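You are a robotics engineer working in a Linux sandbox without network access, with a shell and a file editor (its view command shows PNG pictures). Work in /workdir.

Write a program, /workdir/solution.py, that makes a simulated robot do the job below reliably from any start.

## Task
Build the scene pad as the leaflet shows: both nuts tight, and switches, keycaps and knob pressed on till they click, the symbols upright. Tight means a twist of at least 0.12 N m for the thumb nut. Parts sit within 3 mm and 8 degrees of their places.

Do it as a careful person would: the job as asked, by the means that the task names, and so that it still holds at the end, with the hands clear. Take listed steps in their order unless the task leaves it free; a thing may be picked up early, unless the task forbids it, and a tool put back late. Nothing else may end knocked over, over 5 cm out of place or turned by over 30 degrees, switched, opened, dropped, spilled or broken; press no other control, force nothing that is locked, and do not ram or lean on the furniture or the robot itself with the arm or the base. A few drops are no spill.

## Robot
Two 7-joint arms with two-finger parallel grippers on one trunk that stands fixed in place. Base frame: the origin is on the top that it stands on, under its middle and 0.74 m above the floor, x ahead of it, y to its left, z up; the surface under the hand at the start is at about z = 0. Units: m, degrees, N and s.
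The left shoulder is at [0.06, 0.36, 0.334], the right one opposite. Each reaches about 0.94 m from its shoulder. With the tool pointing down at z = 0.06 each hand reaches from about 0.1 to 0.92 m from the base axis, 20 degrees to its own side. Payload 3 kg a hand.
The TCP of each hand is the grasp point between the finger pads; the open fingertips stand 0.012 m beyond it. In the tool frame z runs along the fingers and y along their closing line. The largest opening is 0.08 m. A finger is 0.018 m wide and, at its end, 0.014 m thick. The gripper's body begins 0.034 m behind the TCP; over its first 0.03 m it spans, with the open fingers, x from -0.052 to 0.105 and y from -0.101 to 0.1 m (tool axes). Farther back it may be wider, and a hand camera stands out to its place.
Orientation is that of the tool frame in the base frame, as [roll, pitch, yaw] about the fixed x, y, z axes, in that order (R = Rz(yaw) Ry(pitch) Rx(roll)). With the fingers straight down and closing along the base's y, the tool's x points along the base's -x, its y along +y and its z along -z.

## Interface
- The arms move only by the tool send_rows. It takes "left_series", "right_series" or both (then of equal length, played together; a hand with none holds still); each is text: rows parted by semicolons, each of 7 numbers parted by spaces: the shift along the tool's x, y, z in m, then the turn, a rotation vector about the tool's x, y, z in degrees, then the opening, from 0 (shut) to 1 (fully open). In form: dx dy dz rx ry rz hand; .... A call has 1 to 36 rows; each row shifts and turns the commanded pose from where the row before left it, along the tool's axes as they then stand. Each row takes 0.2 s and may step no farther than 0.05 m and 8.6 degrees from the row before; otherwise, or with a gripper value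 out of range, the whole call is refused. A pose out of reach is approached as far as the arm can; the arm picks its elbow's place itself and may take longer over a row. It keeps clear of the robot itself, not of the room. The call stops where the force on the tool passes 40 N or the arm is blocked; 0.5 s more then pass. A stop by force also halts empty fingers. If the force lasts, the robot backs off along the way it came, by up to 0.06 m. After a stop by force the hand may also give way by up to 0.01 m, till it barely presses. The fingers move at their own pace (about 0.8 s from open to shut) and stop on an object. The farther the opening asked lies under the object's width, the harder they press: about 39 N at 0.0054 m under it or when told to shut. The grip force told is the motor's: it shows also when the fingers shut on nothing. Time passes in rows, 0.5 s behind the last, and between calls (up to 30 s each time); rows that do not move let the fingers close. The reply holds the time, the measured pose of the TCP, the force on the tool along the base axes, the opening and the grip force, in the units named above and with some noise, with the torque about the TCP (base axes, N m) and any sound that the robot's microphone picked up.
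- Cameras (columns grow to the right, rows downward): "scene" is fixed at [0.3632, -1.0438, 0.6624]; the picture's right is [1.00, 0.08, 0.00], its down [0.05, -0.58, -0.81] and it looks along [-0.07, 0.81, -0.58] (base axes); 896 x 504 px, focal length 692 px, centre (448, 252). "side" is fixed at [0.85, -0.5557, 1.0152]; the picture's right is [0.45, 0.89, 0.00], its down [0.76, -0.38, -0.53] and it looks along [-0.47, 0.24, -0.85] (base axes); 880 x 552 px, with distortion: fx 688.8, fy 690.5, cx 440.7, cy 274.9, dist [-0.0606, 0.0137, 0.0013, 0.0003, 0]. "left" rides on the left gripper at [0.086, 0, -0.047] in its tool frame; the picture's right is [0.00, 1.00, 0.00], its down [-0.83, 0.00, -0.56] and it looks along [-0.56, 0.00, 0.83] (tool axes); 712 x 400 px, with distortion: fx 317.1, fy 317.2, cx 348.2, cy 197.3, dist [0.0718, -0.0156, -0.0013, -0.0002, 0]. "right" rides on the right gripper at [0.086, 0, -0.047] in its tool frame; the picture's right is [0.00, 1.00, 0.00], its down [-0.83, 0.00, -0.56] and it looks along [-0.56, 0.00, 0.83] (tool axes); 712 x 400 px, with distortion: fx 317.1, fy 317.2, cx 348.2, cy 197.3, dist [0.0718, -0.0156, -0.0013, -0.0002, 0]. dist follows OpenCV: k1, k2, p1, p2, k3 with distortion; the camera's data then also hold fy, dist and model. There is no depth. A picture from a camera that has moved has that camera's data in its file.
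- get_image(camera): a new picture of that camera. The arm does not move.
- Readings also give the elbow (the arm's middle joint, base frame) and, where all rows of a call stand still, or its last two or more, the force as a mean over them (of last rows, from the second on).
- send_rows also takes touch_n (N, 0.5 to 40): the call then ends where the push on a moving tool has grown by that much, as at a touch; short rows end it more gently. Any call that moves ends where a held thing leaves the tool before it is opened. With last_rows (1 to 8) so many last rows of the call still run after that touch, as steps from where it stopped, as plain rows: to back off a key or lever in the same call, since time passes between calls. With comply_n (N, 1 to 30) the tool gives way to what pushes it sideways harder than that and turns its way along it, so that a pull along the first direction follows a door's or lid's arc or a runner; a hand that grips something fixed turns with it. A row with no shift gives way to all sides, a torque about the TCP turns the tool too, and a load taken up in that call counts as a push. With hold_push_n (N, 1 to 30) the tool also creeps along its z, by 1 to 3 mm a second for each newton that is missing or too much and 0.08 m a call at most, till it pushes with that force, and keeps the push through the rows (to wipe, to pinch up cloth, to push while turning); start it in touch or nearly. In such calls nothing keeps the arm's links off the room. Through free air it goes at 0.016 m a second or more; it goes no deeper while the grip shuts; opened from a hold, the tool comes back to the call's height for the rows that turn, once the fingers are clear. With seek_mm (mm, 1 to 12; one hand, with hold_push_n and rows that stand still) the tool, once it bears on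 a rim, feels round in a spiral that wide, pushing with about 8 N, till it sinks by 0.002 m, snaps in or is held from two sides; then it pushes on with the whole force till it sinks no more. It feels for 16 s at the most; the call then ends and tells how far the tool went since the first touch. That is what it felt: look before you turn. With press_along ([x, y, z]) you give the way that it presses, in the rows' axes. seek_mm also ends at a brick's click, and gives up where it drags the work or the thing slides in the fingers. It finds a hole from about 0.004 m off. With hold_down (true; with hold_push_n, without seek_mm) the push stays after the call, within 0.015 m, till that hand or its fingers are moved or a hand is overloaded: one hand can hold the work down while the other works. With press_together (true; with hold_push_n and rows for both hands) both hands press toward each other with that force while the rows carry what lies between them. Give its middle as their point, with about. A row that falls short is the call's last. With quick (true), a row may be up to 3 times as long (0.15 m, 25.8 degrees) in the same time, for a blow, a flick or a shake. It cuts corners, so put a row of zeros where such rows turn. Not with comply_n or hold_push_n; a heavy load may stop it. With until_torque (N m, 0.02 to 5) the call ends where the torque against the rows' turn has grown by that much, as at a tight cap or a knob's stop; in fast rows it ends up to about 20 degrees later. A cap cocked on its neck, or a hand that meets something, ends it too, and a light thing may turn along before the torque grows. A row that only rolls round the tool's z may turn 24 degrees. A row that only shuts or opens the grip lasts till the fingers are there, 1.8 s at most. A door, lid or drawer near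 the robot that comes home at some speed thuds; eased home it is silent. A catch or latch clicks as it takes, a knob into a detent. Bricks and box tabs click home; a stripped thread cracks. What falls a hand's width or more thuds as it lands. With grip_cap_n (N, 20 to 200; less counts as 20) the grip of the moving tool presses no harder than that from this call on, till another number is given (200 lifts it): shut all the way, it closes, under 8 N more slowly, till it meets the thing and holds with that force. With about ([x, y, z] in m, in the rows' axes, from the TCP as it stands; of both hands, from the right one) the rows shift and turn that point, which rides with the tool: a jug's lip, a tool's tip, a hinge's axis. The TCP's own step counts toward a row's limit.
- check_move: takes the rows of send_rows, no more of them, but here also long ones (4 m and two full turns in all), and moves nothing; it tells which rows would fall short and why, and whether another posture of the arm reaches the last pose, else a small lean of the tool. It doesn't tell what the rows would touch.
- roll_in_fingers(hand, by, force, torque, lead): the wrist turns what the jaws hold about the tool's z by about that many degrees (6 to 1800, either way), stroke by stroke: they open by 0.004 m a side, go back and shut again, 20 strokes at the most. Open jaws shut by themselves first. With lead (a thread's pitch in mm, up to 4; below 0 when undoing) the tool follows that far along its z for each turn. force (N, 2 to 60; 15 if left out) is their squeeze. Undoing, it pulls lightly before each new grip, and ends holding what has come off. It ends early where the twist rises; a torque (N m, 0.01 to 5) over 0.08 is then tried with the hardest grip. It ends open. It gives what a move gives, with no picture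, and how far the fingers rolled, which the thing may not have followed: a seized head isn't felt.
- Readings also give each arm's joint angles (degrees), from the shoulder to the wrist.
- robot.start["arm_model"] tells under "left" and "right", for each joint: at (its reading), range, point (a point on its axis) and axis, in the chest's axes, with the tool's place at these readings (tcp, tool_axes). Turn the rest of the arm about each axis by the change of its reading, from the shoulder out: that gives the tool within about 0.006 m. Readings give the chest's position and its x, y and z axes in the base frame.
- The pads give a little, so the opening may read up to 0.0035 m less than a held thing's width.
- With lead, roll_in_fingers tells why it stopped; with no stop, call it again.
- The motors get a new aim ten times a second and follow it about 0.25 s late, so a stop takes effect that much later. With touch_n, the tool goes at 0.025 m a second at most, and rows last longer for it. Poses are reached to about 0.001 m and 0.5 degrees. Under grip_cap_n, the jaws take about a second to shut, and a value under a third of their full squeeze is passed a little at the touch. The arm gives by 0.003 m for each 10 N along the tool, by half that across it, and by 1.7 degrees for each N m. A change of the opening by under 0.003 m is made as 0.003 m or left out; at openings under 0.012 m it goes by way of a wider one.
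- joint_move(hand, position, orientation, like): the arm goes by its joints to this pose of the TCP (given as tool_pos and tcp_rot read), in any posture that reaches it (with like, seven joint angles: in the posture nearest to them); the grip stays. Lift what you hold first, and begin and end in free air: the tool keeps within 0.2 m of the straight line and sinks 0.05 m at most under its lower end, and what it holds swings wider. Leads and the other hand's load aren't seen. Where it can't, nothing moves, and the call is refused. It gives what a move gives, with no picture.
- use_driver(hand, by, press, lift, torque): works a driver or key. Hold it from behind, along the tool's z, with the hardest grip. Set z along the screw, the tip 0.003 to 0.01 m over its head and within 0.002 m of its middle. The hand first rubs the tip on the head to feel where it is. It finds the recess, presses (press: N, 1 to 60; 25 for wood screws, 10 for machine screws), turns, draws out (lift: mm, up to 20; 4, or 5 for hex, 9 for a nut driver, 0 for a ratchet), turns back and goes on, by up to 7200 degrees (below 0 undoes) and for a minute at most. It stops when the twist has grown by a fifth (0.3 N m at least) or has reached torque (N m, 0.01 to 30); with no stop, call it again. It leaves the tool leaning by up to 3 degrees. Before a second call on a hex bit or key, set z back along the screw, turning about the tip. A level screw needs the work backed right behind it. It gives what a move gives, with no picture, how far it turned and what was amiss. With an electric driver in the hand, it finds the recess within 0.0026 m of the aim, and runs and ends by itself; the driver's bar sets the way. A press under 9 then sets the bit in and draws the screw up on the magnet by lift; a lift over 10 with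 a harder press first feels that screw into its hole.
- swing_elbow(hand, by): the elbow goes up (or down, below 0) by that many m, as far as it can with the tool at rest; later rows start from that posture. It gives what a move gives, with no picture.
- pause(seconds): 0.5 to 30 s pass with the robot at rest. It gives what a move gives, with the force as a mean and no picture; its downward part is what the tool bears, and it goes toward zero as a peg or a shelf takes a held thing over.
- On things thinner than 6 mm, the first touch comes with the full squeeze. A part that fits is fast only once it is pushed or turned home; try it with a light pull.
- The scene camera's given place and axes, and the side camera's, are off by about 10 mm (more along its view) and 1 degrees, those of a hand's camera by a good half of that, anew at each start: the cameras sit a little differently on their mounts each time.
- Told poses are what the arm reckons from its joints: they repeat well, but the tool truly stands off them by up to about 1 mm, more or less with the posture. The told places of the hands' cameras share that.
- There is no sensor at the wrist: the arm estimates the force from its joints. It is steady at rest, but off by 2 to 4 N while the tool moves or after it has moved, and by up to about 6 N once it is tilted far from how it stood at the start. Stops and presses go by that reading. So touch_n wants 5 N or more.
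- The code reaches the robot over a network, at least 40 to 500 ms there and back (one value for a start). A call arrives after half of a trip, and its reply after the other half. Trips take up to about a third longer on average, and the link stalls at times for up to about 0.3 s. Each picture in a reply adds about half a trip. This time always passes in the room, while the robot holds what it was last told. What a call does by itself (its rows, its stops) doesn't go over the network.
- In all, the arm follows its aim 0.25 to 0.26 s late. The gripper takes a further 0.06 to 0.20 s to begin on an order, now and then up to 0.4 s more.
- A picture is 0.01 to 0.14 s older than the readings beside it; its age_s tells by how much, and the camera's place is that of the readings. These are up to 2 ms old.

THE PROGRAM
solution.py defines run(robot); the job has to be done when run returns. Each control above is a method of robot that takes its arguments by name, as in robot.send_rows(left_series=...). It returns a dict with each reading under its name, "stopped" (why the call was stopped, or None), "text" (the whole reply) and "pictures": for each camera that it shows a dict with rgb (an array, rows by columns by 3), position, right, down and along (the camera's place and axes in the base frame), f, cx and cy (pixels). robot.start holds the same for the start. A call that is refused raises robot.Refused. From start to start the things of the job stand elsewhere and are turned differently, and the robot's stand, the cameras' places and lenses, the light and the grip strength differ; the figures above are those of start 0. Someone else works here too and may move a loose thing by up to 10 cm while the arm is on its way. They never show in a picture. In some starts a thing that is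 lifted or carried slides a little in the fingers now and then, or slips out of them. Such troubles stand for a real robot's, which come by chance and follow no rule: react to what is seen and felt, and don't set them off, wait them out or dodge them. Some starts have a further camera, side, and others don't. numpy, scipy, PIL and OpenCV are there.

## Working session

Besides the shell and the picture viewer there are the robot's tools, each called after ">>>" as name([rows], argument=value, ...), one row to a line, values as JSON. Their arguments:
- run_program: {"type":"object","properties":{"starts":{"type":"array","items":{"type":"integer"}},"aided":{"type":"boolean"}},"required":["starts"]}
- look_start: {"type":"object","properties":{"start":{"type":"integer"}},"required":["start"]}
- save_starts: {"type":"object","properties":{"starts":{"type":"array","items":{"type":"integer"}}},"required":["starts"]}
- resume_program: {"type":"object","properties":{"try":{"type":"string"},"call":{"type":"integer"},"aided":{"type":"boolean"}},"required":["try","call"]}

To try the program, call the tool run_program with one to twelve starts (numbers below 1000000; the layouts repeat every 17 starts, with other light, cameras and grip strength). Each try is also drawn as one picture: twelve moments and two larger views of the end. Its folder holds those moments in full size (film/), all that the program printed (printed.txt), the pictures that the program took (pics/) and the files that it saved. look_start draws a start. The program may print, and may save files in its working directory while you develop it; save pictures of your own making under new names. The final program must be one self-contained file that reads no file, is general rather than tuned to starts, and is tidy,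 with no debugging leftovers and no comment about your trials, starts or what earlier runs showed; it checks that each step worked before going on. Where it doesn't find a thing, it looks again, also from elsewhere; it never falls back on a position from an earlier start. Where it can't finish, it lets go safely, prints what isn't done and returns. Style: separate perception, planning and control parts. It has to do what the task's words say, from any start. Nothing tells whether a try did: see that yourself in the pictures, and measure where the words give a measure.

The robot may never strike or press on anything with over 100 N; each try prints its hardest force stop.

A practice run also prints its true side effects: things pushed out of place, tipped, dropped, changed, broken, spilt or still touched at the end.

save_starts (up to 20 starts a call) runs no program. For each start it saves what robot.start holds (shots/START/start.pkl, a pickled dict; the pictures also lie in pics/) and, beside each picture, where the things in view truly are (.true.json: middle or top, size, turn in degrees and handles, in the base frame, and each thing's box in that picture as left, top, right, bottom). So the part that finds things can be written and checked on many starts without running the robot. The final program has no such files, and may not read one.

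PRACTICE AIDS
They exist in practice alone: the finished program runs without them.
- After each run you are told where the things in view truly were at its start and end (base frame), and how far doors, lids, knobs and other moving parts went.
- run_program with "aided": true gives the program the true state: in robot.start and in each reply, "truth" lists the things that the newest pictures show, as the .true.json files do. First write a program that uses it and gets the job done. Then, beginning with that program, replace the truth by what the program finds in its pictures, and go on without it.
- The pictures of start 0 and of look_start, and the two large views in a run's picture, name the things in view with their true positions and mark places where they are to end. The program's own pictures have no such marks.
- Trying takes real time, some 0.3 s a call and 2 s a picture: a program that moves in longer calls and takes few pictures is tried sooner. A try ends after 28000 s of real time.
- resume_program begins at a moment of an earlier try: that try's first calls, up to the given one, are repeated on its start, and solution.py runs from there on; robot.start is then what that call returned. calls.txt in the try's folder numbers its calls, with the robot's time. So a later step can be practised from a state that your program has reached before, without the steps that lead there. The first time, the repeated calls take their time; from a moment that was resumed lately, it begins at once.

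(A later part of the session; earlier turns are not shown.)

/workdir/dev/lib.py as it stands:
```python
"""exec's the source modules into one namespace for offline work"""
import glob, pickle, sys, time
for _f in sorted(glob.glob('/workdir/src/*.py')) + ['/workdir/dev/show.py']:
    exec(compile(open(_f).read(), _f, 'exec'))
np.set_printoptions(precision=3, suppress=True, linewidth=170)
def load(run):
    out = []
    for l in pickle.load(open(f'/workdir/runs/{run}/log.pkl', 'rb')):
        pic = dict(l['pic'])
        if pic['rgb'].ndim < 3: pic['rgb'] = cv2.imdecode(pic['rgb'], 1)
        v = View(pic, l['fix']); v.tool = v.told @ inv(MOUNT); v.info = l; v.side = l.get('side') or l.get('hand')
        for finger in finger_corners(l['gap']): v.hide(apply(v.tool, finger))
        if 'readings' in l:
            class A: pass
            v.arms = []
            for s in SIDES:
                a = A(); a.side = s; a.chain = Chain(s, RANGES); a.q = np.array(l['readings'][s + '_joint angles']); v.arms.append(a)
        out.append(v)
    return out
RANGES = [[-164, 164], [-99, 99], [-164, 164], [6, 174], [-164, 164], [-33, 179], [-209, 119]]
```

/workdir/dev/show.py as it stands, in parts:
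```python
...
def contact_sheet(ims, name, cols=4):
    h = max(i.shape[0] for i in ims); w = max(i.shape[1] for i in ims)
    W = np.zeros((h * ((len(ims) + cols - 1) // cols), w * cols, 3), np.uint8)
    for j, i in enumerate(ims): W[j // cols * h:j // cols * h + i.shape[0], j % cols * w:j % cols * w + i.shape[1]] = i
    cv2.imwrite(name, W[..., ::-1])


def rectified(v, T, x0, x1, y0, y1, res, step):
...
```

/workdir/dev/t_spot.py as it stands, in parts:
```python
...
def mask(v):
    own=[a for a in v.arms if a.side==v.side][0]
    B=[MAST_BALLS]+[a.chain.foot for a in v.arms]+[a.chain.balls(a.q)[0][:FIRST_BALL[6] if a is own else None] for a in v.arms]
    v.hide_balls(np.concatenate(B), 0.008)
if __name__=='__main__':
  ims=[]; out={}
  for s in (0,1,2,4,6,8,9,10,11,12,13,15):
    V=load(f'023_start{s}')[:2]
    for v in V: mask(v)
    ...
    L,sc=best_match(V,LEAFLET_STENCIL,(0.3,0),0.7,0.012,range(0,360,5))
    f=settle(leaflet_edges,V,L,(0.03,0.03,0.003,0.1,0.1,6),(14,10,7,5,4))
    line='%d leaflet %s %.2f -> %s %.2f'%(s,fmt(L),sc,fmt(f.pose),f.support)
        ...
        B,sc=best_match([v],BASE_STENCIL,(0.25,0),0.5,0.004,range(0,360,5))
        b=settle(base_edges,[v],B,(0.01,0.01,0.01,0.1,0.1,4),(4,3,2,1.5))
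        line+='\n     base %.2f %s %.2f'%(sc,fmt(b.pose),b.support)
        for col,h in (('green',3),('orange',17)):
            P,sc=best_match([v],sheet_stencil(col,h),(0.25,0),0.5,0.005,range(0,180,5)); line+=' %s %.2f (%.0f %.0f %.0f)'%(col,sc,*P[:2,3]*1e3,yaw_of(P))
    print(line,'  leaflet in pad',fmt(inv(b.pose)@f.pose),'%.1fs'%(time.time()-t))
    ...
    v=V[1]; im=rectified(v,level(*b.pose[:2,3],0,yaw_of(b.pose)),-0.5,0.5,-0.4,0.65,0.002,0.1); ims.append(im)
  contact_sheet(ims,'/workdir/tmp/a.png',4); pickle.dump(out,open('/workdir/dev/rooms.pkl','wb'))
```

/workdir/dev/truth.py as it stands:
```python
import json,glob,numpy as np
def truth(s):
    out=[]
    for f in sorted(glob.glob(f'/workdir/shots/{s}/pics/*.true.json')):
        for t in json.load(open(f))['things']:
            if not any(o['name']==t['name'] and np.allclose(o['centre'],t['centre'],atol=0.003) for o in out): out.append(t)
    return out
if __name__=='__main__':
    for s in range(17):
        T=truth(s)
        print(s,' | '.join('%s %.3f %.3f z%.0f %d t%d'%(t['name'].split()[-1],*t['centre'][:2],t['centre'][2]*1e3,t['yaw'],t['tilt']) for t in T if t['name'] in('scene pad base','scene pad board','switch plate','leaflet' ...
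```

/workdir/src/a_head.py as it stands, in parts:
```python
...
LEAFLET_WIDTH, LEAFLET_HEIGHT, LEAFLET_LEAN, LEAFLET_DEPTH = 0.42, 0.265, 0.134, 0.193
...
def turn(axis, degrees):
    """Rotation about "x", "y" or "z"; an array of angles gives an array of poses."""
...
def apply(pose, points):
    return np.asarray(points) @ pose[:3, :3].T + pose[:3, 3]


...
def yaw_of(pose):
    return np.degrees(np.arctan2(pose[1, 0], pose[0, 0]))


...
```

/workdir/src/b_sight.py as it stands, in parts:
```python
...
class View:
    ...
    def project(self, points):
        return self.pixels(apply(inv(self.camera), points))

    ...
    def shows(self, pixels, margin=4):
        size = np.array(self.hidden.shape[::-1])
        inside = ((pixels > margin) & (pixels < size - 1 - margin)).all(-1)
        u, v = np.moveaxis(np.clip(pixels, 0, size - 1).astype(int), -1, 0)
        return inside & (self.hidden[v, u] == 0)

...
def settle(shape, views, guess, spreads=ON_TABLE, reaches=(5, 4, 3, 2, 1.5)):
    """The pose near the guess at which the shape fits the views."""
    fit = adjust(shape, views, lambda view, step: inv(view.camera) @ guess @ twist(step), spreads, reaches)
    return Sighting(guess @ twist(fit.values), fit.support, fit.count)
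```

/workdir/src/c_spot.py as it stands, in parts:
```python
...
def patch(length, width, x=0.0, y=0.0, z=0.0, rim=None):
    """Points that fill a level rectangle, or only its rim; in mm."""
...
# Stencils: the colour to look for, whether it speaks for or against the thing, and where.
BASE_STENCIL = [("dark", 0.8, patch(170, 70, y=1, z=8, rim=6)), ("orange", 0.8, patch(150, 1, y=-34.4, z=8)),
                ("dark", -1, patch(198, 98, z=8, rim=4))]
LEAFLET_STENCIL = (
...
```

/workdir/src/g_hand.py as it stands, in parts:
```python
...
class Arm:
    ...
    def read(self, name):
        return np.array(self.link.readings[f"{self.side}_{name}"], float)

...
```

View /workdir/tmp/a.png

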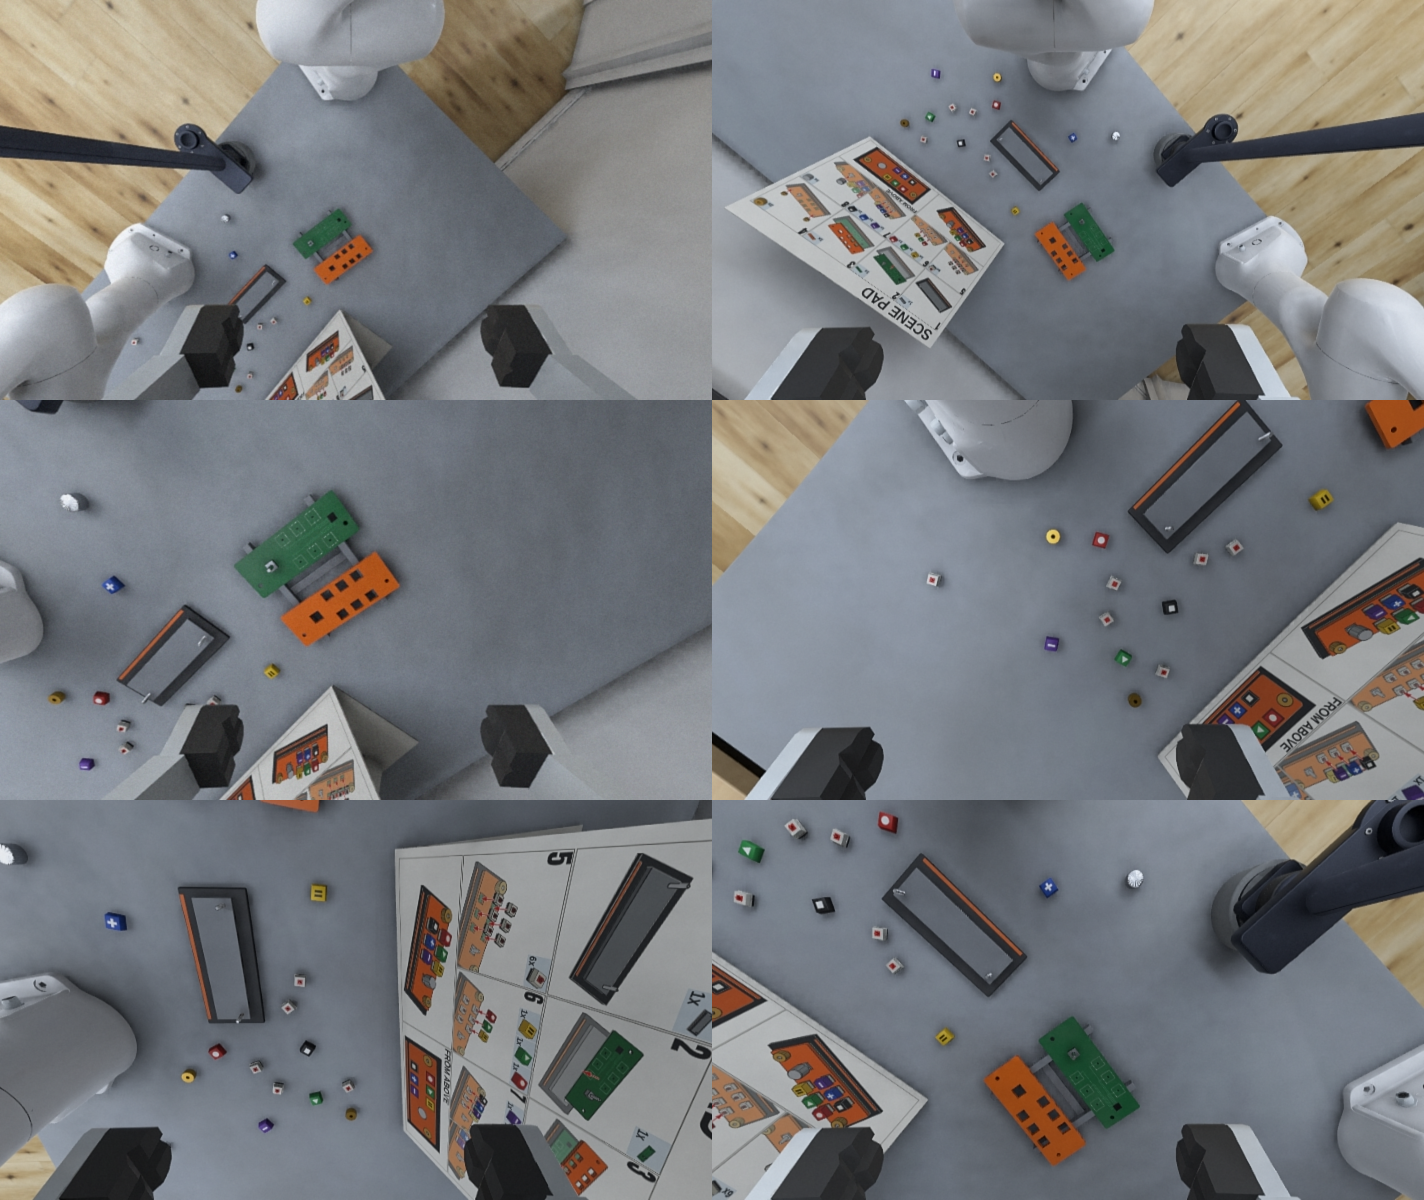

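```bash
cd /workdir; cat > dev/t_leaf.py <<'E'
exec(open('/workdir/dev/t_spot.py').read().split("if __name__=='__main__':\n  ims")[0])
R=pickle.load(open('/workdir/dev/rooms.pkl','rb'))
ims=[]
for s in R:
    V=load(f'023_start{s}'); L=R[s][0].copy(); L[2,3]=0
    T=L@turn('x',np.degrees(np.arctan2(LEAFLET_HEIGHT,LEAFLET_LEAN)))
    best=None
    for v in V:
        mask(v)
        P=apply(T,[(x,y,0) for x in (0.0,0.1,0.2) for y in (0.01,0.04,0.08)])
        loc=apply(inv(v.camera),P); uv=v.project(P)
        if (v.shows(uv)&(loc[:,2]>0.05)).mean()>0.85:
            a=cv2.contourArea(cv2.convexHull(uv.astype(np.float32)))
            if best is None or a>best[0]: best=(a,v)
    if best:
        im=rectified(best[1],T,-0.03,0.25,-0.03,0.11,0.0008,0); cv2.putText(im,str(s),(2,14),0,0.5,(255,0,0)); ims.append(im)
contact_sheet(ims,'/workdir/tmp/a.png',3)
E
python dev/t_leaf.py
```

```text
(no output)
```

View /workdir/tmp/a.png

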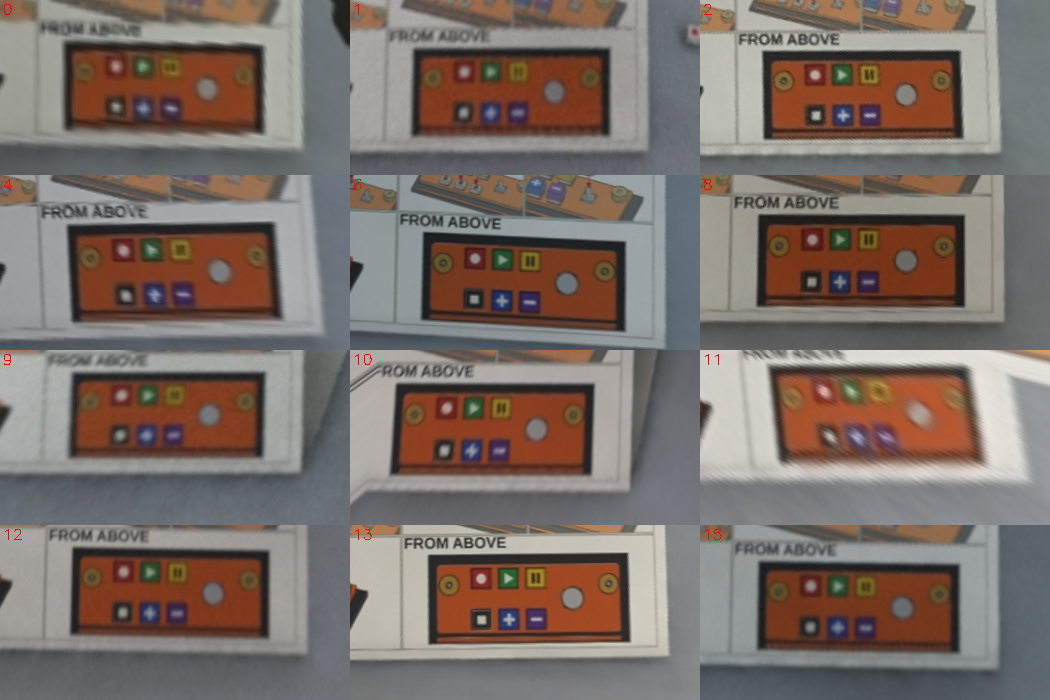

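```bash
cd /workdir; python - <<'E'
import re
s=open('src/c_spot.py').read()
s=s.replace('''                ("dark", -1, patch(198, 98, z=8, rim=4))]''','''                ("dark", -1, patch(198, 98, z=8, rim=4)), ("orange", -2, patch(150, 50, y=5, z=12))]''')
open('src/c_spot.py','w').write(s)
s=open('dev/t_spot.py').read()
s=s.replace("f=settle(leaflet_edges,V,L,(0.03,0.03,0.003,0.1,0.1,6),(14,10,7,5,4))","f=settle(leaflet_edges,V,L,(0.02,0.02,0.0002,0.01,0.01,4),(14,10,7,5,4))")
s=s.replace("b=settle(base_edges,[v],B,(0.01,0.01,0.01,0.1,0.1,4),(4,3,2,1.5))","b=settle(base_edges,[v],B,(0.01,0.01,0.002,0.1,0.1,4),(4,3,2,1.5))")
s=s.replace("line+=' %s %.2f (%.0f %.0f %.0f)'%(col,sc,*P[:2,3]*1e3,yaw_of(P))","pass")
open('dev/t_spot.py','w').write(s)
E
python dev/t_spot.py | sed 's/ 0.00 0.00 / /g; s/-0.00//g'
```

```text
0 leaflet [488.00 -28.00 0.00 | -40.00] 0.94 -> [484.35 -31.37 -0.27 |   -37.40] 0.46
     base 0.62 [235.01 58.66 -0.03 | 0.00  -22.94] 0.29
     base 0.79 [225.18 66.87 0.21 |  0.00 -23.72] 0.20   leaflet in pad [276.80 14.33 -0.48 |   -13.67] 2.4s
1 leaflet [488.00 104.00 0.00 | -145.00] 0.80 -> [524.08 116.59 -0.52 | -142.66] 0.49
     base 0.79 [536.28 258.41 -0.09 | 0.00  -134.24] 0.21
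     base 0.84 [296.77 181.98 0.39 | -0.01  -134.86] 0.66   leaflet in pad [-113.98 207.25 -0.86 | 0.01 0.01 -7.80] 2.3s
2 leaflet [500.00 -52.00 0.00 | -100.00] 0.89 -> [512.75 -56.04 0.06 |  0.00 -102.02] 0.42
     base 0.79 [461.06 55.43 -0.08 | -97.76] 0.22
     base 0.79 [462.62 34.98 0.02 | -97.67] 0.23   leaflet in pad [83.51 61.83 0.04 |   -4.35] 2.3s
4 leaflet [500.00 -328.00 0.00 | -85.00] 0.93 -> [507.46 -337.66 -0.02 |   -84.75] 0.48
     base 0.81 [332.29 2.30 -0.20 | 0.00  81.28] 0.29
     base 0.84 [277.95 -259.40 4.22 |   -89.53] 0.79   leaflet in pad [80.15 228.85 -4.24 | 4.77] 2.4s
6 leaflet [500.00 -328.00 0.00 | -80.00] 0.93 -> [519.15 -335.85 -0.06 |  0.00 -79.82] 0.37
     base 0.78 [378.92 9.01 -0.10 | 0.00  -92.56] 0.22
     base 0.76 [391.06 7.84 0.04 | 0.00  -92.53] 0.22   leaflet in pad [337.70 143.14 -0.11 |  0.00 12.71] 2.4s
8 leaflet [512.00 104.00 0.00 | -130.00] 0.78 -> [529.38 110.23 -0.08 | 0.00  -133.08] 0.48
     base 0.83 [303.40 191.35 3.78 |  0.01 -134.85] 0.71
     base 0.81 [461.73 364.66 0.06 |  0.00 77.15] 0.19   leaflet in pad [-233.02 -122.53 -0.15 | 149.77] 2.3s
9 leaflet [452.00 -28.00 0.00 | -85.00] 0.93 -> [472.79 -33.88 -0.11 |  0.00 -83.08] 0.54
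     base 0.80 [414.86 257.71 0.12 |   -72.66] 0.22
     base 0.80 [436.72 238.50 0.20 | 0.00  -72.71] 0.24   leaflet in pad [270.79 -46.53 -0.31 |  0.00 -10.37] 2.4s
10 leaflet [428.00 44.00 0.00 | -85.00] 0.95 -> [452.37 43.96 -0.11 |   -82.61] 0.28
     base 0.78 [366.03 176.03 -0.02 | -116.30] 0.23
     base 0.79 [372.17 166.46 -0.11 |   -116.05] 0.28   leaflet in pad [74.85 125.84 -0.01 | 33.43] 2.4s
11 leaflet [476.00 -64.00 0.00 | -35.00] 0.95 -> [484.71 -59.64 0.21 | -30.12] 0.34
     base 0.74 [242.96 94.96 0.11 |   -30.93] 0.36
     base 0.79 [171.68 -5.34 -0.03 |  0.00 149.97] 0.28   leaflet in pad [-298.18 -109.65 0.24 | 179.91] 2.3s
12 leaflet [440.00 -64.00 0.00 | -95.00] 0.91 -> [445.61 -67.42 0.14 | 0.00  -94.28] 0.27
     base 0.76 [352.55 226.79 -0.08 | 0.00  -87.88] 0.22
     base 0.78 [351.27 242.43 0.20 |  0.00 -88.35] 0.22   leaflet in pad [312.43 85.39 -0.05 | 0.00  -5.93] 2.3s
13 leaflet [500.00 -340.00 0.00 | -85.00] 0.90 -> [514.39 -351.65 0.02 |   -81.97] 0.48
     base 0.80 [481.67 3.24 0.07 |  0.00 -77.65] 0.23
     base 0.79 [367.47 -38.20 -0.13 | 0.00  103.35] 0.27   leaflet in pad [-338.90 -70.58 0.16 |   174.68] 2.3s
15 leaflet [500.00 104.00 0.00 | -120.00] 0.85 -> [512.99 107.01 -0.06 |  0.00 -119.25] 0.43
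     base 0.79 [294.72 196.31 1.31 | -0.01 0.00 -135.54] 0.64
     base 0.81 [432.95 397.16 -0.08 |  0.00 13.97] 0.24   leaflet in pad [7.61 -300.89 0.02 | -133.23] 2.2s
```

```bash
cd /workdir; python - <<'E'
s=open('src/c_spot.py').read()
s=s.replace('''BASE_STENCIL = [("dark", 0.8, patch(170, 70, y=1, z=8, rim=6)), ("orange", 0.8, patch(150, 1, y=-34.4, z=8)),''','''BASE_STENCIL = [("dark", 1, patch(170, 70, y=1, z=8, rim=6)), ("orange", 0.4, patch(150, 1, y=-34.4, z=8)),''')
open('src/c_spot.py','w').write(s)
E
python dev/t_spot.py | sed 's/ 0.00 0.00 / /g; s/-0.00//g' | grep -v "^[0-9]* leaflet"
```

```text
     base 0.71 [564.64 221.66 -0.09 |   137.95] 0.16
     base 0.73 [292.94 -194.20 -1.46 | 0.00 0.01 -45.69] 0.68   leaflet in pad [17.20 250.72 1.19 |  -0.01 8.29] 2.5s
     base 0.66 [292.60 195.51 -2.84 |  -0.01 -134.64] 0.78
     base 0.83 [296.77 181.98 0.39 | -0.01  -134.86] 0.66   leaflet in pad [-113.98 207.25 -0.86 | 0.01 0.01 -7.80] 2.5s
     base 0.72 [277.17 -130.56 1.51 | 0.01 0.00 -90.01] 0.77
     base 0.72 [277.87 -161.90 0.31 |   -90.03] 0.63   leaflet in pad [-105.98 234.83 -0.23 | -12.00] 2.4s
     base 0.54 [284.07 -255.71 0.62 | 0.00  -89.81] 0.48
     base 0.84 [277.95 -259.40 4.22 |   -89.53] 0.79   leaflet in pad [80.15 228.85 -4.24 | 4.77] 2.4s
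     base 0.72 [265.75 -256.85 -1.09 |   -90.44] 0.78
     base 0.66 [280.44 -241.52 -1.25 | -90.21] 0.68   leaflet in pad [93.47 239.05 1.18 |  0.00 10.38] 2.4s
     base 0.80 [303.40 191.35 3.78 |  0.01 -134.85] 0.71
     base 0.77 [310.59 195.19 0.55 | -0.01 0.00 -135.94] 0.49   leaflet in pad [-98.13 213.21 -0.61 | 0.01 -0.01 2.85] 2.4s
     base 0.77 [214.32 11.85 -0.28 |  0.00 -90.41] 0.65
     base 0.71 [234.40 -3.20 0.31 |  0.00 -90.35] 0.58   leaflet in pad [29.21 238.57 -0.40 | 0.00  7.27] 2.4s
     base 0.72 [211.02 -0.93 0.76 | -90.06] 0.72
     base 0.75 [218.34 -16.65 0.36 | -0.01  -89.78] 0.65   leaflet in pad [-59.71 234.26 -0.45 | 7.17] 2.4s
     base 0.61 [302.56 -212.50 0.21 | 0.00  -45.07] 0.43
     base 0.67 [295.10 -198.44 -2.61 | 0.00 0.01 -44.45] 0.75   leaflet in pad [38.15 231.86 2.81 |  -0.01 14.33] 2.4s
     base 0.66 [228.78 -6.15 -0.76 | -0.01  -89.93] 0.63
     base 0.71 [226.37 8.57 -0.06 | -0.01 0.00 -90.15] 0.58   leaflet in pad [75.42 219.43 0.23 | 0.01  -4.13] 2.4s
     base 0.57 [272.61 -240.32 -0.28 | 0.01 0.00 90.36] 0.53
     base 0.79 [277.60 -243.98 4.38 | 0.00  -89.37] 0.76   leaflet in pad [110.28 235.59 -4.37 |   7.40] 2.4s
     base 0.76 [294.72 196.31 1.31 | -0.01 0.00 -135.54] 0.64
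     base 0.78 [300.42 187.71 0.29 | -0.01 0.00 -135.03] 0.66   leaflet in pad [-93.34 207.34 -0.30 | 0.01  15.77] 2.4s
```

View /workdir/tmp/a.png

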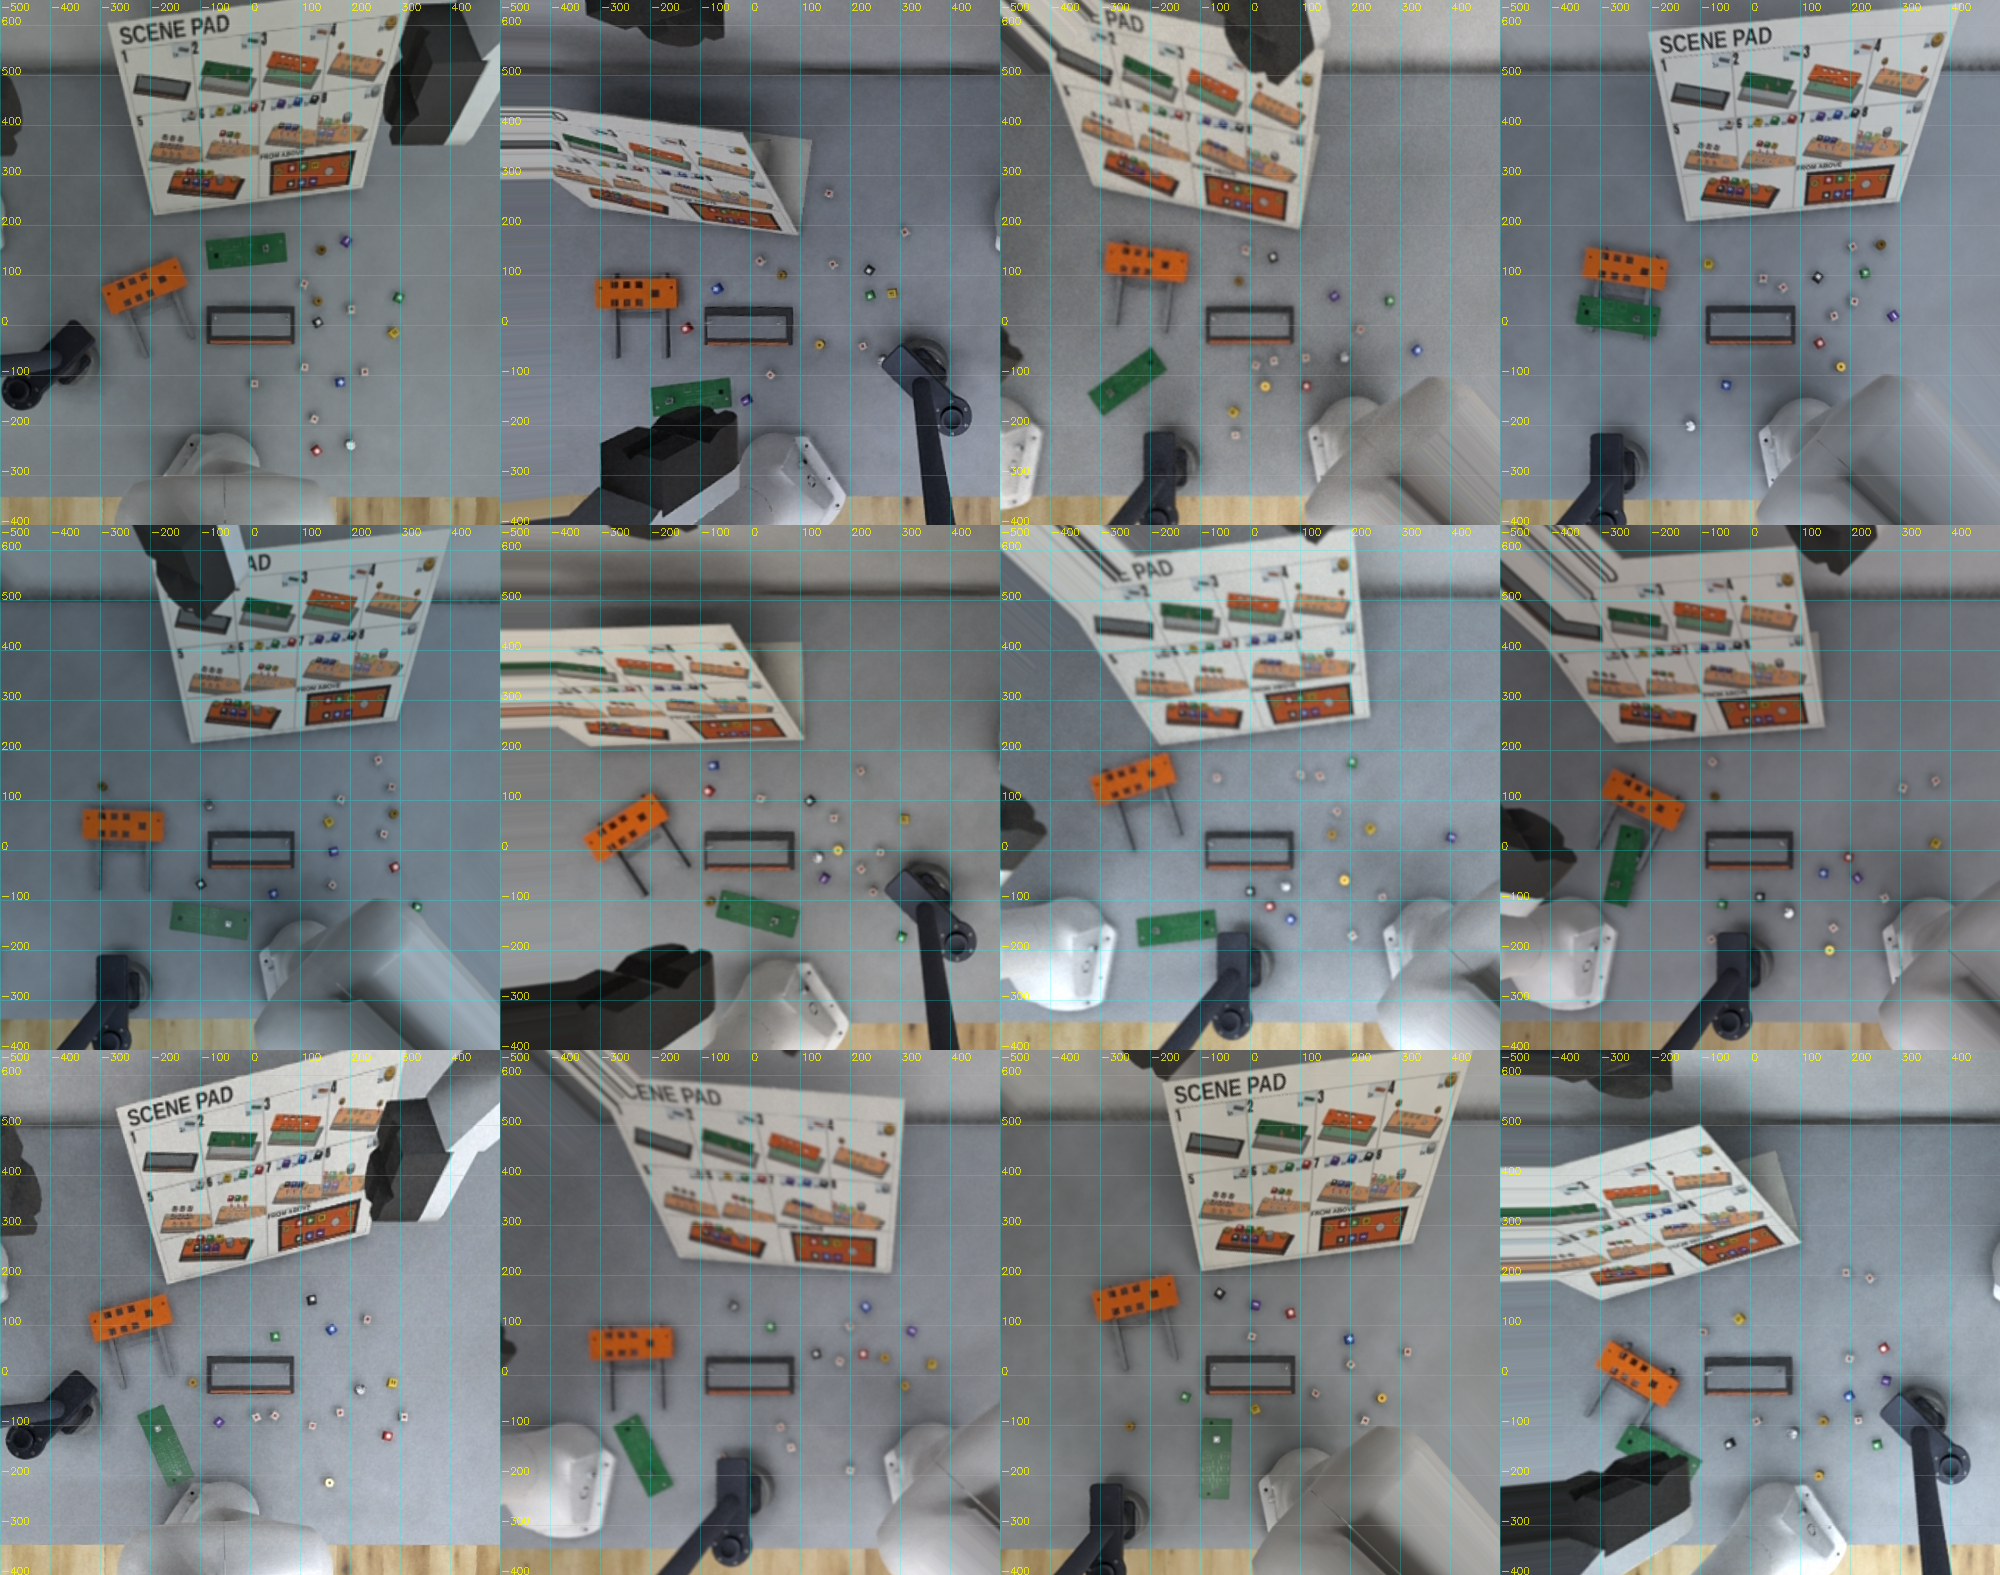

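```bash
cd /workdir; for f in 5 6 7 8 9; do echo "== x$f"; sed -n '/^def run/,$p' dev/x$f.py | cut -c1-220; done; sed -n '/def light_insert/,/def run/p' dev/x9.py | cut -c1-200
```

```text
== x5
def run(robot):
    rig = Rig(robot); R = rig.right; R.fix = FIX0; ims = []
    G = shift(z=FINGERTIP + 3 * MM) @ DOWN
    held = fetch(R, nut_edges, level(0.505, -0.188, 0, -10), G, ims)
    held = frame(place_of(held), inv(G)[:3, :3]); print(fmt(held))
    ims = []
    at = shift(0.07, 0.012, STUD_TOP - 0.0156 + 0.004)
    R.go(raised(PLATE0 @ at @ inv(held), 0.02)); R.go(PLATE0 @ at @ inv(held), 0.005)
    v = servo(R, lambda v: plate_in(v) @ at @ inv(held)); ims.append(crop(R))
    def z(): print('      nut z %.2f' % ((R.pose @ held)[2, 3] * 1e3))
    R.go(raised(R.aim, -0.02), 0.001, touch_n=5); z()
    ims.append(crop(R))
    R.still(2, 'seek', hold_push_n=8, seek_mm=2); z()
    ims.append(crop(R))
    R.send([[0, 0, 0, 0, 0, 10, 0]] * 9, 'turn', hold_push_n=5); z()
    ims.append(crop(R))
    for k in range(2):
        r = rig.call('roll_in_fingers', hand='right', by=720, lead=0.8, torque=0.2); R.report('roll', r); R.aim = R.pose; z()
        ims.append(crop(R))
    contact_sheet(ims, 'x.png', 3)
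    rig.save()
== x6
def run(robot):
    global PLATE0
    rig = Rig(robot); R = rig.right; R.fix = FIX0; ims = []
    home = R.aim @ turn('z', -40)
    def trial(tq, g):
        R.opening = 0.026 / 0.08
        R.grip(0.026); R.go(home @ turn('z', -10)); R.go(home)
        if g == 0: R.grip(0)
        a = yaw_of(R.pose)
        r = R.send([[0, 0, 0, 0, 0, 3, R.opening]] * 12, 'go', until_torque=tq)
        print('UNTIL', tq, g, 'turned %.1f' % wrap(a - yaw_of(R.pose)), bool(r['stopped']))
    for tq in (0.03, 0.05, 0.08, 0.11): trial(tq, 0.026)
    for tq in (0.2, 0.24, 0.28, 0.32, 0.4): trial(tq, 0)
    R.grip(0.026); R.go(raised(home, 0.006)); R.grip(0)
    for k in range(7):
        R.send([[0, 0, 0.0015, 0, 0, 0, 0]] + [[0] * 7] * 3, 'push')
    ims.append(crop(R))
    R.grip(0.026); R.go(raised(home, 0.01)); R.go(home); R.still(5); R.grip(0)
    for k in range(6):
        R.send([[0, 0, -0.001, 0, 0, 0, 0]] + [[0] * 7] * 5, 'lift'); print('    mean', R.read('mean force'))
    truth(R, 'nut', 'plate')
== x7
def run(robot):
    global PLATE0
    rig = Rig(robot); R = rig.right; R.fix = FIX0; ims = []
    PLATE0 = level(0.2957, -0.1932, 0.0155, -46.4)
    R.go(raised(R.aim, 0.05))
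    R.go(level(0.3, -0.25, 0.08, -46) @ DOWN)
    PLATE0 = settle(plate_edges, [R.look()], PLATE0, ANYHOW, (10, 6, 4, 3, 2)).pose; print(fmt(PLATE0))
    G = shift(z=FINGERTIP + 6.5 * MM) @ DOWN
    held = fetch(R, switch_edges, level(0.317, -0.329, 0, -54), G, ims)
    held = frame(place_of(held), inv(G)[:3, :3]); print(fmt(held))
    insert(R, held, shift(*KEYS['stop'], 0), ims)
    R.grip(0.022); R.go(raised(R.aim, 0.03), 0.01); ims.append(crop(R)); truth(R, 'switch')
    G = shift(z=FINGERTIP + 3 * MM) @ DOWN
    held = fetch(R, partial(cap_edges, 'pause'), level(0.492, -0.407, 0, -6), G, ims)
    held = frame(place_of(held), inv(G)[:3, :3]); print(fmt(held))
    insert(R, held, shift(*KEYS['stop'], 0.0115), ims, 0.012, 14)
    R.grip(0.024); R.go(raised(R.aim, 0.03), 0.01); ims.append(crop(R)); truth(R, 'switch', 'cap')
    contact_sheet(ims, 'x.png', 5)
    rig.save()
== x8
def run(robot):
    rig = Rig(robot); R = rig.right; R.fix = FIX0; ims = []
    R.go(raised(R.aim, 0.05))
    def trials(shape, guess, cases):
        R.opening = 0.03 / 0.08
        R.go(raised(R.aim, max(0, 0.07 - R.aim[2, 3])))
        R.go(guess @ shift(z=0.045) @ DOWN); s = settle(shape, [R.look()], guess, reaches=(8, 5, 3, 2))
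        R.go(s.pose @ shift(z=0.02) @ DOWN)
        R.go(raised(R.aim, -0.012), 0.001, touch_n=5); z0 = R.pose[2, 3]; print('table', z0)
        for h, cap in cases:
            R.go(raised(R.aim, 0.02)); s = settle(shape, [R.look()], s.pose, reaches=(8, 5, 3, 2)); 
            R.go(level(*place_of(s.pose)[:2], z0 + h * MM, yaw_of(s.pose)) @ DOWN, 0.005)
            a = R.pose[2, 3]
            R.opening = 0; R.still(6, 'go', grip_cap_n=cap) if 0 else R.send([[0] * 7] * 7, 'grip', grip_cap_n=cap)
            b = R.pose[2, 3]; g0 = R.read('finger_gap'); f = R.read('force')[2]
            R.go(raised(R.aim, 0.004), 0.002); g1 = R.read('finger_gap'); rig.call('pause', seconds=5); g2 = R.read('finger_gap')
            print('CASE tip %.1f cap %d: rose %.1f F %.1f gaps' % ((a - z0) * 1e3, cap, (b - a) * 1e3, f), g0, g1, g2, R.read('finger_force'))
            ims.append(crop(R))
            R.go(raised(R.aim, -0.0035), 0.002); R.grip(0.03)
    trials(partial(cap_edges, 'pause'), level(0.492, -0.407, 0, -6), [(0.2, 200), (0.2, 20), (1.2, 200), (1.2, 20), (2.2, 200), (2.2, 20), (3.2, 20)])
    trials(switch_edges, level(0.317, -0.329, 0, -54), [(1, 200), (3, 200), (4, 200), (4, 20), (5, 20), (6.5, 20)])
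    contact_sheet(ims, 'x.png', 5)
    rig.save()
== x9
def run9(robot):
    global PLATE0
    rig = Rig(robot); R = rig.right; R.fix = FIX0; ims = []
    PLATE0 = level(0.2957, -0.1932, 0.0155, -46.4)
    R.go(raised(R.aim, 0.05))
    R.go(level(0.3, -0.25, 0.08, -46) @ DOWN)
    PLATE0 = settle(plate_edges, [R.look()], PLATE0, ANYHOW, (10, 6, 4, 3, 2)).pose; print(fmt(PLATE0))
    G = shift(z=FINGERTIP + 3 * MM) @ DOWN
    held = fetch(R, switch_edges, level(0.395, -0.420, 0, -41), G, ims)
    held = frame(place_of(held), inv(G)[:3, :3]); print(fmt(held))
    at = shift(*KEYS['pause'], 0)
    light_insert(R, held, at, ims, 0.012, 2)
    R.grip(0.021); ims.append(crop(R))
    top_press(R, at, 0.015, ims); truth(R, 'switch')
    G = shift(z=FINGERTIP + 1 * MM) @ DOWN
    held = fetch(R, partial(cap_edges, 'pause'), level(0.492, -0.407, 0, -6), G, ims)
    held = frame(place_of(held), inv(G)[:3, :3]); print(fmt(held))
    light_insert(R, held, at @ shift(z=0.0115), ims, 0.009, 8)
    R.grip(0.023); truth(R, 'switch', 'cap')
    top_press(R, at, 0.0215, ims, 9); truth(R, 'switch', 'cap')
    G = shift(z=FINGERTIP + 4 * MM) @ DOWN
    held = fetch(R, knob_edges, level(0.272, -0.502, 0, -46), G, ims, 0.034)
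    held = frame(place_of(held), inv(G)[:3, :3]); print(fmt(held))
    light_insert(R, held, shift(*SHAFT, 0.0114), ims, 0.015, 10)
    R.grip(0.028); truth(R, 'knob')
    top_press(R, shift(*SHAFT, 0), 0.0274, ims, 9); truth(R, 'knob')
    contact_sheet(ims, 'x.png', 6)
    rig.save()
def light_insert(R, held, at, ims, top, depth):
    R.go(raised(PLATE0 @ at @ inv(held), 0.035)); R.go(raised(PLATE0 @ at @ inv(held), top), 0.005)
    v = servo(R, lambda v: raised(plate_in(v) @ at @ inv(held), top), tol=0.0004, tries=3); ims.append(crop(R))
    def z(): print('      part at', fmt(inv(PLATE0 @ at) @ R.pose @ held))
    R.go(raised(R.aim, -top - 0.002), 0.001, touch_n=5); z(); ims.append(crop(R))
    for k in range(depth):
        r = R.send([[0, 0, 0.001, 0, 0, 0, 0]] + [[0] * 7] * 2, 'push'); z()
        if 'heard' in r['text'] or r['stopped']: break
    R.go(raised(R.aim, max(0, R.read('force')[2] - 3) / 3500), 0.002, tag='unload'); z()

def run9(robot):
```

```bash
cd /workdir; for r in 014 015 016 017; do echo == $r; ls runs/${r}_start0; (cat runs/${r}_start0/log.txt 2>/dev/null || cat runs/${r}_start0/printed.txt) | grep -i -E "roll|torque|twist|truth" | cut -c1-330 | tail -12; done
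```

```text
== 014
calls.txt
film
film.png
log.txt
pics
printed.txt
solution.py
      truth [('switch plate', [0.296, -0.194, 0.018], -46.0, 0, {}), ('thumb nut', [0.354, -0.236, 0.027], -73.0, 0, {})]
      truth [('switch plate', [0.296, -0.194, 0.018], -46.0, 0, {}), ('thumb nut', [0.354, -0.236, 0.027], -117.0, 0, {})]
      truth [('switch plate', [0.296, -0.194, 0.018], -46.0, 0, {}), ('thumb nut', [0.354, -0.236, 0.027], -161.0, 0, {})]
      truth [('switch plate', [0.296, -0.194, 0.018], -46.0, 0, {}), ('thumb nut', [0.354, -0.236, 0.027], 156.0, 0, {})]
      truth [('switch plate', [0.296, -0.194, 0.018], -46.0, 0, {}), ('thumb nut', [0.353, -0.236, 0.027], 112.0, 0, {})]
      truth [('switch plate', [0.296, -0.194, 0.018], -46.0, 0, {}), ('thumb nut', [0.354, -0.236, 0.027], 69.0, 0, {})]
      truth [('switch plate', [0.296, -0.193, 0.018], -46.0, 0, {}), ('thumb nut', [0.354, -0.236, 0.027], 25.0, 0, {})]
      truth [('switch plate', [0.296, -0.193, 0.018], -46.0, 0, {}), ('thumb nut', [0.354, -0.236, 0.027], -18.0, 0, {})]
      truth [('switch plate', [0.296, -0.194, 0.018], -46.0, 0, {}), ('thumb nut', [0.354, -0.236, 0.027], -63.0, 0, {})]
      truth [('switch plate', [0.296, -0.194, 0.018], -46.0, 0, {}), ('thumb nut', [0.354, -0.236, 0.026], -107.0, 0, {})]
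      truth [('switch plate', [0.296, -0.194, 0.018], -46.0, 0, {}), ('thumb nut', [0.354, -0.236, 0.026], -151.0, 0, {})]
      truth [('switch plate', [0.296, -0.194, 0.018], -46.0, 0, {}), ('thumb nut', [0.354, -0.236, 0.026], 165.0, 0, {})]
== 015
calls.txt
film
film.png
log.txt
pics
printed.txt
solution.py
      truth [('switch plate', [0.296, -0.194, 0.018], -46.0, 0, {}), ('thumb nut', [0.354, -0.236, 0.026], 53.0, 0, {})]
      truth [('switch plate', [0.296, -0.194, 0.018], -46.0, 0, {}), ('thumb nut', [0.354, -0.236, 0.026], 42.0, 0, {})]
      truth [('switch plate', [0.296, -0.194, 0.018], -46.0, 0, {}), ('thumb nut', [0.354, -0.236, 0.026], 42.0, 0, {})]
      truth [('switch plate', [0.296, -0.194, 0.018], -46.0, 0, {}), ('thumb nut', [0.354, -0.236, 0.026], 42.0, 0, {})]
      truth [('switch plate', [0.296, -0.194, 0.018], -46.0, 0, {}), ('thumb nut', [0.354, -0.236, 0.026], 41.0, 0, {})]
      truth [('switch plate', [0.296, -0.193, 0.018], -46.0, 0, {}), ('thumb nut', [0.354, -0.236, 0.026], 40.0, 0, {})]
      truth [('switch plate', [0.296, -0.193, 0.018], -46.0, 0, {}), ('thumb nut', [0.354, -0.236, 0.026], 40.0, 0, {})]
      truth [('switch plate', [0.296, -0.193, 0.018], -46.0, 0, {}), ('thumb nut', [0.354, -0.236, 0.026], 40.0, 0, {})]
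      truth [('switch plate', [0.296, -0.193, 0.018], -46.0, 0, {}), ('thumb nut', [0.354, -0.236, 0.026], 40.0, 0, {})]
      truth [('switch plate', [0.296, -0.194, 0.018], -46.0, 0, {}), ('thumb nut', [0.353, -0.236, 0.026], 39.0, 0, {})]
      truth [('switch plate', [0.296, -0.194, 0.018], -46.0, 0, {}), ('thumb nut', [0.354, -0.237, 0.026], 39.0, 0, {})]
      truth [('switch plate', [0.296, -0.194, 0.018], -46.0, 0, {}), ('thumb nut', [0.354, -0.237, 0.026], 39.0, 0, {})]
== 016
calls.txt
film
film.png
log.txt
pics
printed.txt
solution.py
{'by': 240, 'force': 60, 'torque': 0.15}
324.3 r roll [353.60 -236.10 39.90 | 180.00 -1.10 -138.20] off [-0.0, -0.0, 0.2] F [0.5, 0.0, -1.0] Mz 0.09 gap 26.3 grip 0.1 fingers rolled: 1.0 / strokes: 2 / stopped: the twist at the wrist rose to the torque asked for
      truth [('switch plate', [0.296, -0.194, 0.018], -46.0, 0, {}), ('thumb nut', [0.354, -0.236, 0.026], 57.0, 0, {})]
{'by': 240, 'force': 60, 'torque': 0.3}
353.7 r roll [353.40 -235.80 39.50 | -179.40 -0.70 162.60] off [-0.1, 0.4, 0.4] F [0.5, -0.5, -0.3] Mz 0.18 gap 26.6 grip 0.0 fingers rolled: 240.0 / strokes: 4
      truth [('switch plate', [0.296, -0.193, 0.018], -46.0, 0, {}), ('thumb nut', [0.353, -0.236, 0.026], 38.0, 0, {})]
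      truth [('switch plate', [0.296, -0.193, 0.018], -46.0, 0, {}), ('thumb nut', [0.353, -0.236, 0.026], 39.0, 0, {})]
377.7 r turn [352.90 -235.90 39.40 | -179.90 0.10 96.60] off [0.4, 0.3, 0.1] F [0.0, 0.9, -0.9] Mz 0.02 gap 16.6 grip 39.0 stopped in row 2 (right hand): the torque grew by the amount asked; the commanded pose is now the measured one
      truth [('switch plate', [0.296, -0.193, 0.018], -46.0, 0, {}), ('thumb nut', [0.353, -0.236, 0.026], 38.0, 0, {})]
      truth [('switch plate', [0.296, -0.193, 0.018], -46.0, 0, {}), ('thumb nut', [0.353, -0.236, 0.026], 38.0, 0, {})]
404.1 r turn [353.10 -236.40 38.80 | 180.00 -0.10 76.50] off [0.2, -0.5, 0.6] F [0.9, 0.6, 0.0] Mz -0.06 gap 16.6 grip 39.0 stopped in row 6 (right hand): the torque grew by the amount asked; the commanded pose is now the measured one
      truth [('switch plate', [0.296, -0.193, 0.018], -46.0, 0, {}), ('thumb nut', [0.353, -0.236, 0.026], 38.0, 0, {})]
== 017
calls.txt
film
film.png
log.txt
pics
printed.txt
solution.py
411.4 r go [353.00 -236.40 38.30 | 180.00 -0.20 114.20] off [-0.2, 0.0, 0.4] F [-0.2, 1.0, -0.6] Mz 0.08 gap 26.6 grip 0.1 stopped in row 3 (right hand): the torque grew by the amount asked; the commanded pose is now the measured one
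416.4 r go [352.90 -236.50 38.90 | 180.00 -0.20 108.30] off [-0.3, -0.0, -0.2] F [0.0, 1.2, -0.7] Mz 0.15 gap 26.6 grip 0.0 stopped in row 5 (right hand): the torque grew by the amount asked; the commanded pose is now the measured one
421.3 r go [352.90 -236.60 38.60 | 180.00 -0.20 114.20] off [-0.4, -0.0, 0.1] F [-1.0, -0.2, -0.6] Mz 0.12 gap 26.6 grip 0.1 stopped in row 3 (right hand): the torque grew by the amount asked; the commanded pose is now the measured one
426.0 r go [352.90 -236.70 38.30 | 180.00 -0.20 113.60] off [-0.5, -0.0, 0.4] F [1.3, 1.6, -0.6] Mz 0.15 gap 26.6 grip 0.0 stopped in row 3 (right hand): the torque grew by the amount asked; the commanded pose is now the measured one
432.0 r go [352.90 -236.10 38.60 | 180.00 -0.20 114.10] off [0.1, -0.1, 0.1] F [0.5, 0.8, 0.2] Mz -0.17 gap 16.6 grip 39.1 stopped in row 3 (right hand): the torque grew by the amount asked; the commanded pose is now the measured one
438.3 r go [352.70 -236.40 38.30 | -180.00 -0.20 113.90] off [-0.2, -0.3, 0.4] F [0.1, 1.5, 1.5] Mz 0.07 gap 16.6 grip 39.4 stopped in row 3 (right hand): the torque grew by the amount asked; the commanded pose is now the measured one
445.2 r go [352.70 -236.70 38.90 | -179.80 -0.10 108.50] off [-0.5, -0.2, -0.2] F [-0.8, 0.8, 0.0] Mz 0.17 gap 16.6 grip 38.5 stopped in row 5 (right hand): the torque grew by the amount asked; the commanded pose is now the measured one
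451.9 r go [352.50 -236.30 38.50 | 179.90 0.00 109.70] off [-0.2, -0.5, 0.2] F [-1.2, 0.8, -0.9] Mz -0.03 gap 16.6 grip 39.2 stopped in row 3 (right hand): the torque grew by the amount asked; the commanded pose is now the measured one
459.3 r go [353.10 -236.20 38.50 | 180.00 0.00 103.10] off [0.0, 0.1, 0.2] F [0.5, 0.4, 0.4] Mz 0.08 gap 16.6 grip 38.7 stopped in row 6 (right hand): the torque grew by the amount asked; the commanded pose is now the measured one
      truth [('switch plate', [0.296, -0.193, 0.021], -46.0, 2, {}), ('thumb nut', [0.353, -0.236, 0.032], 38.0, 2, {})]
```

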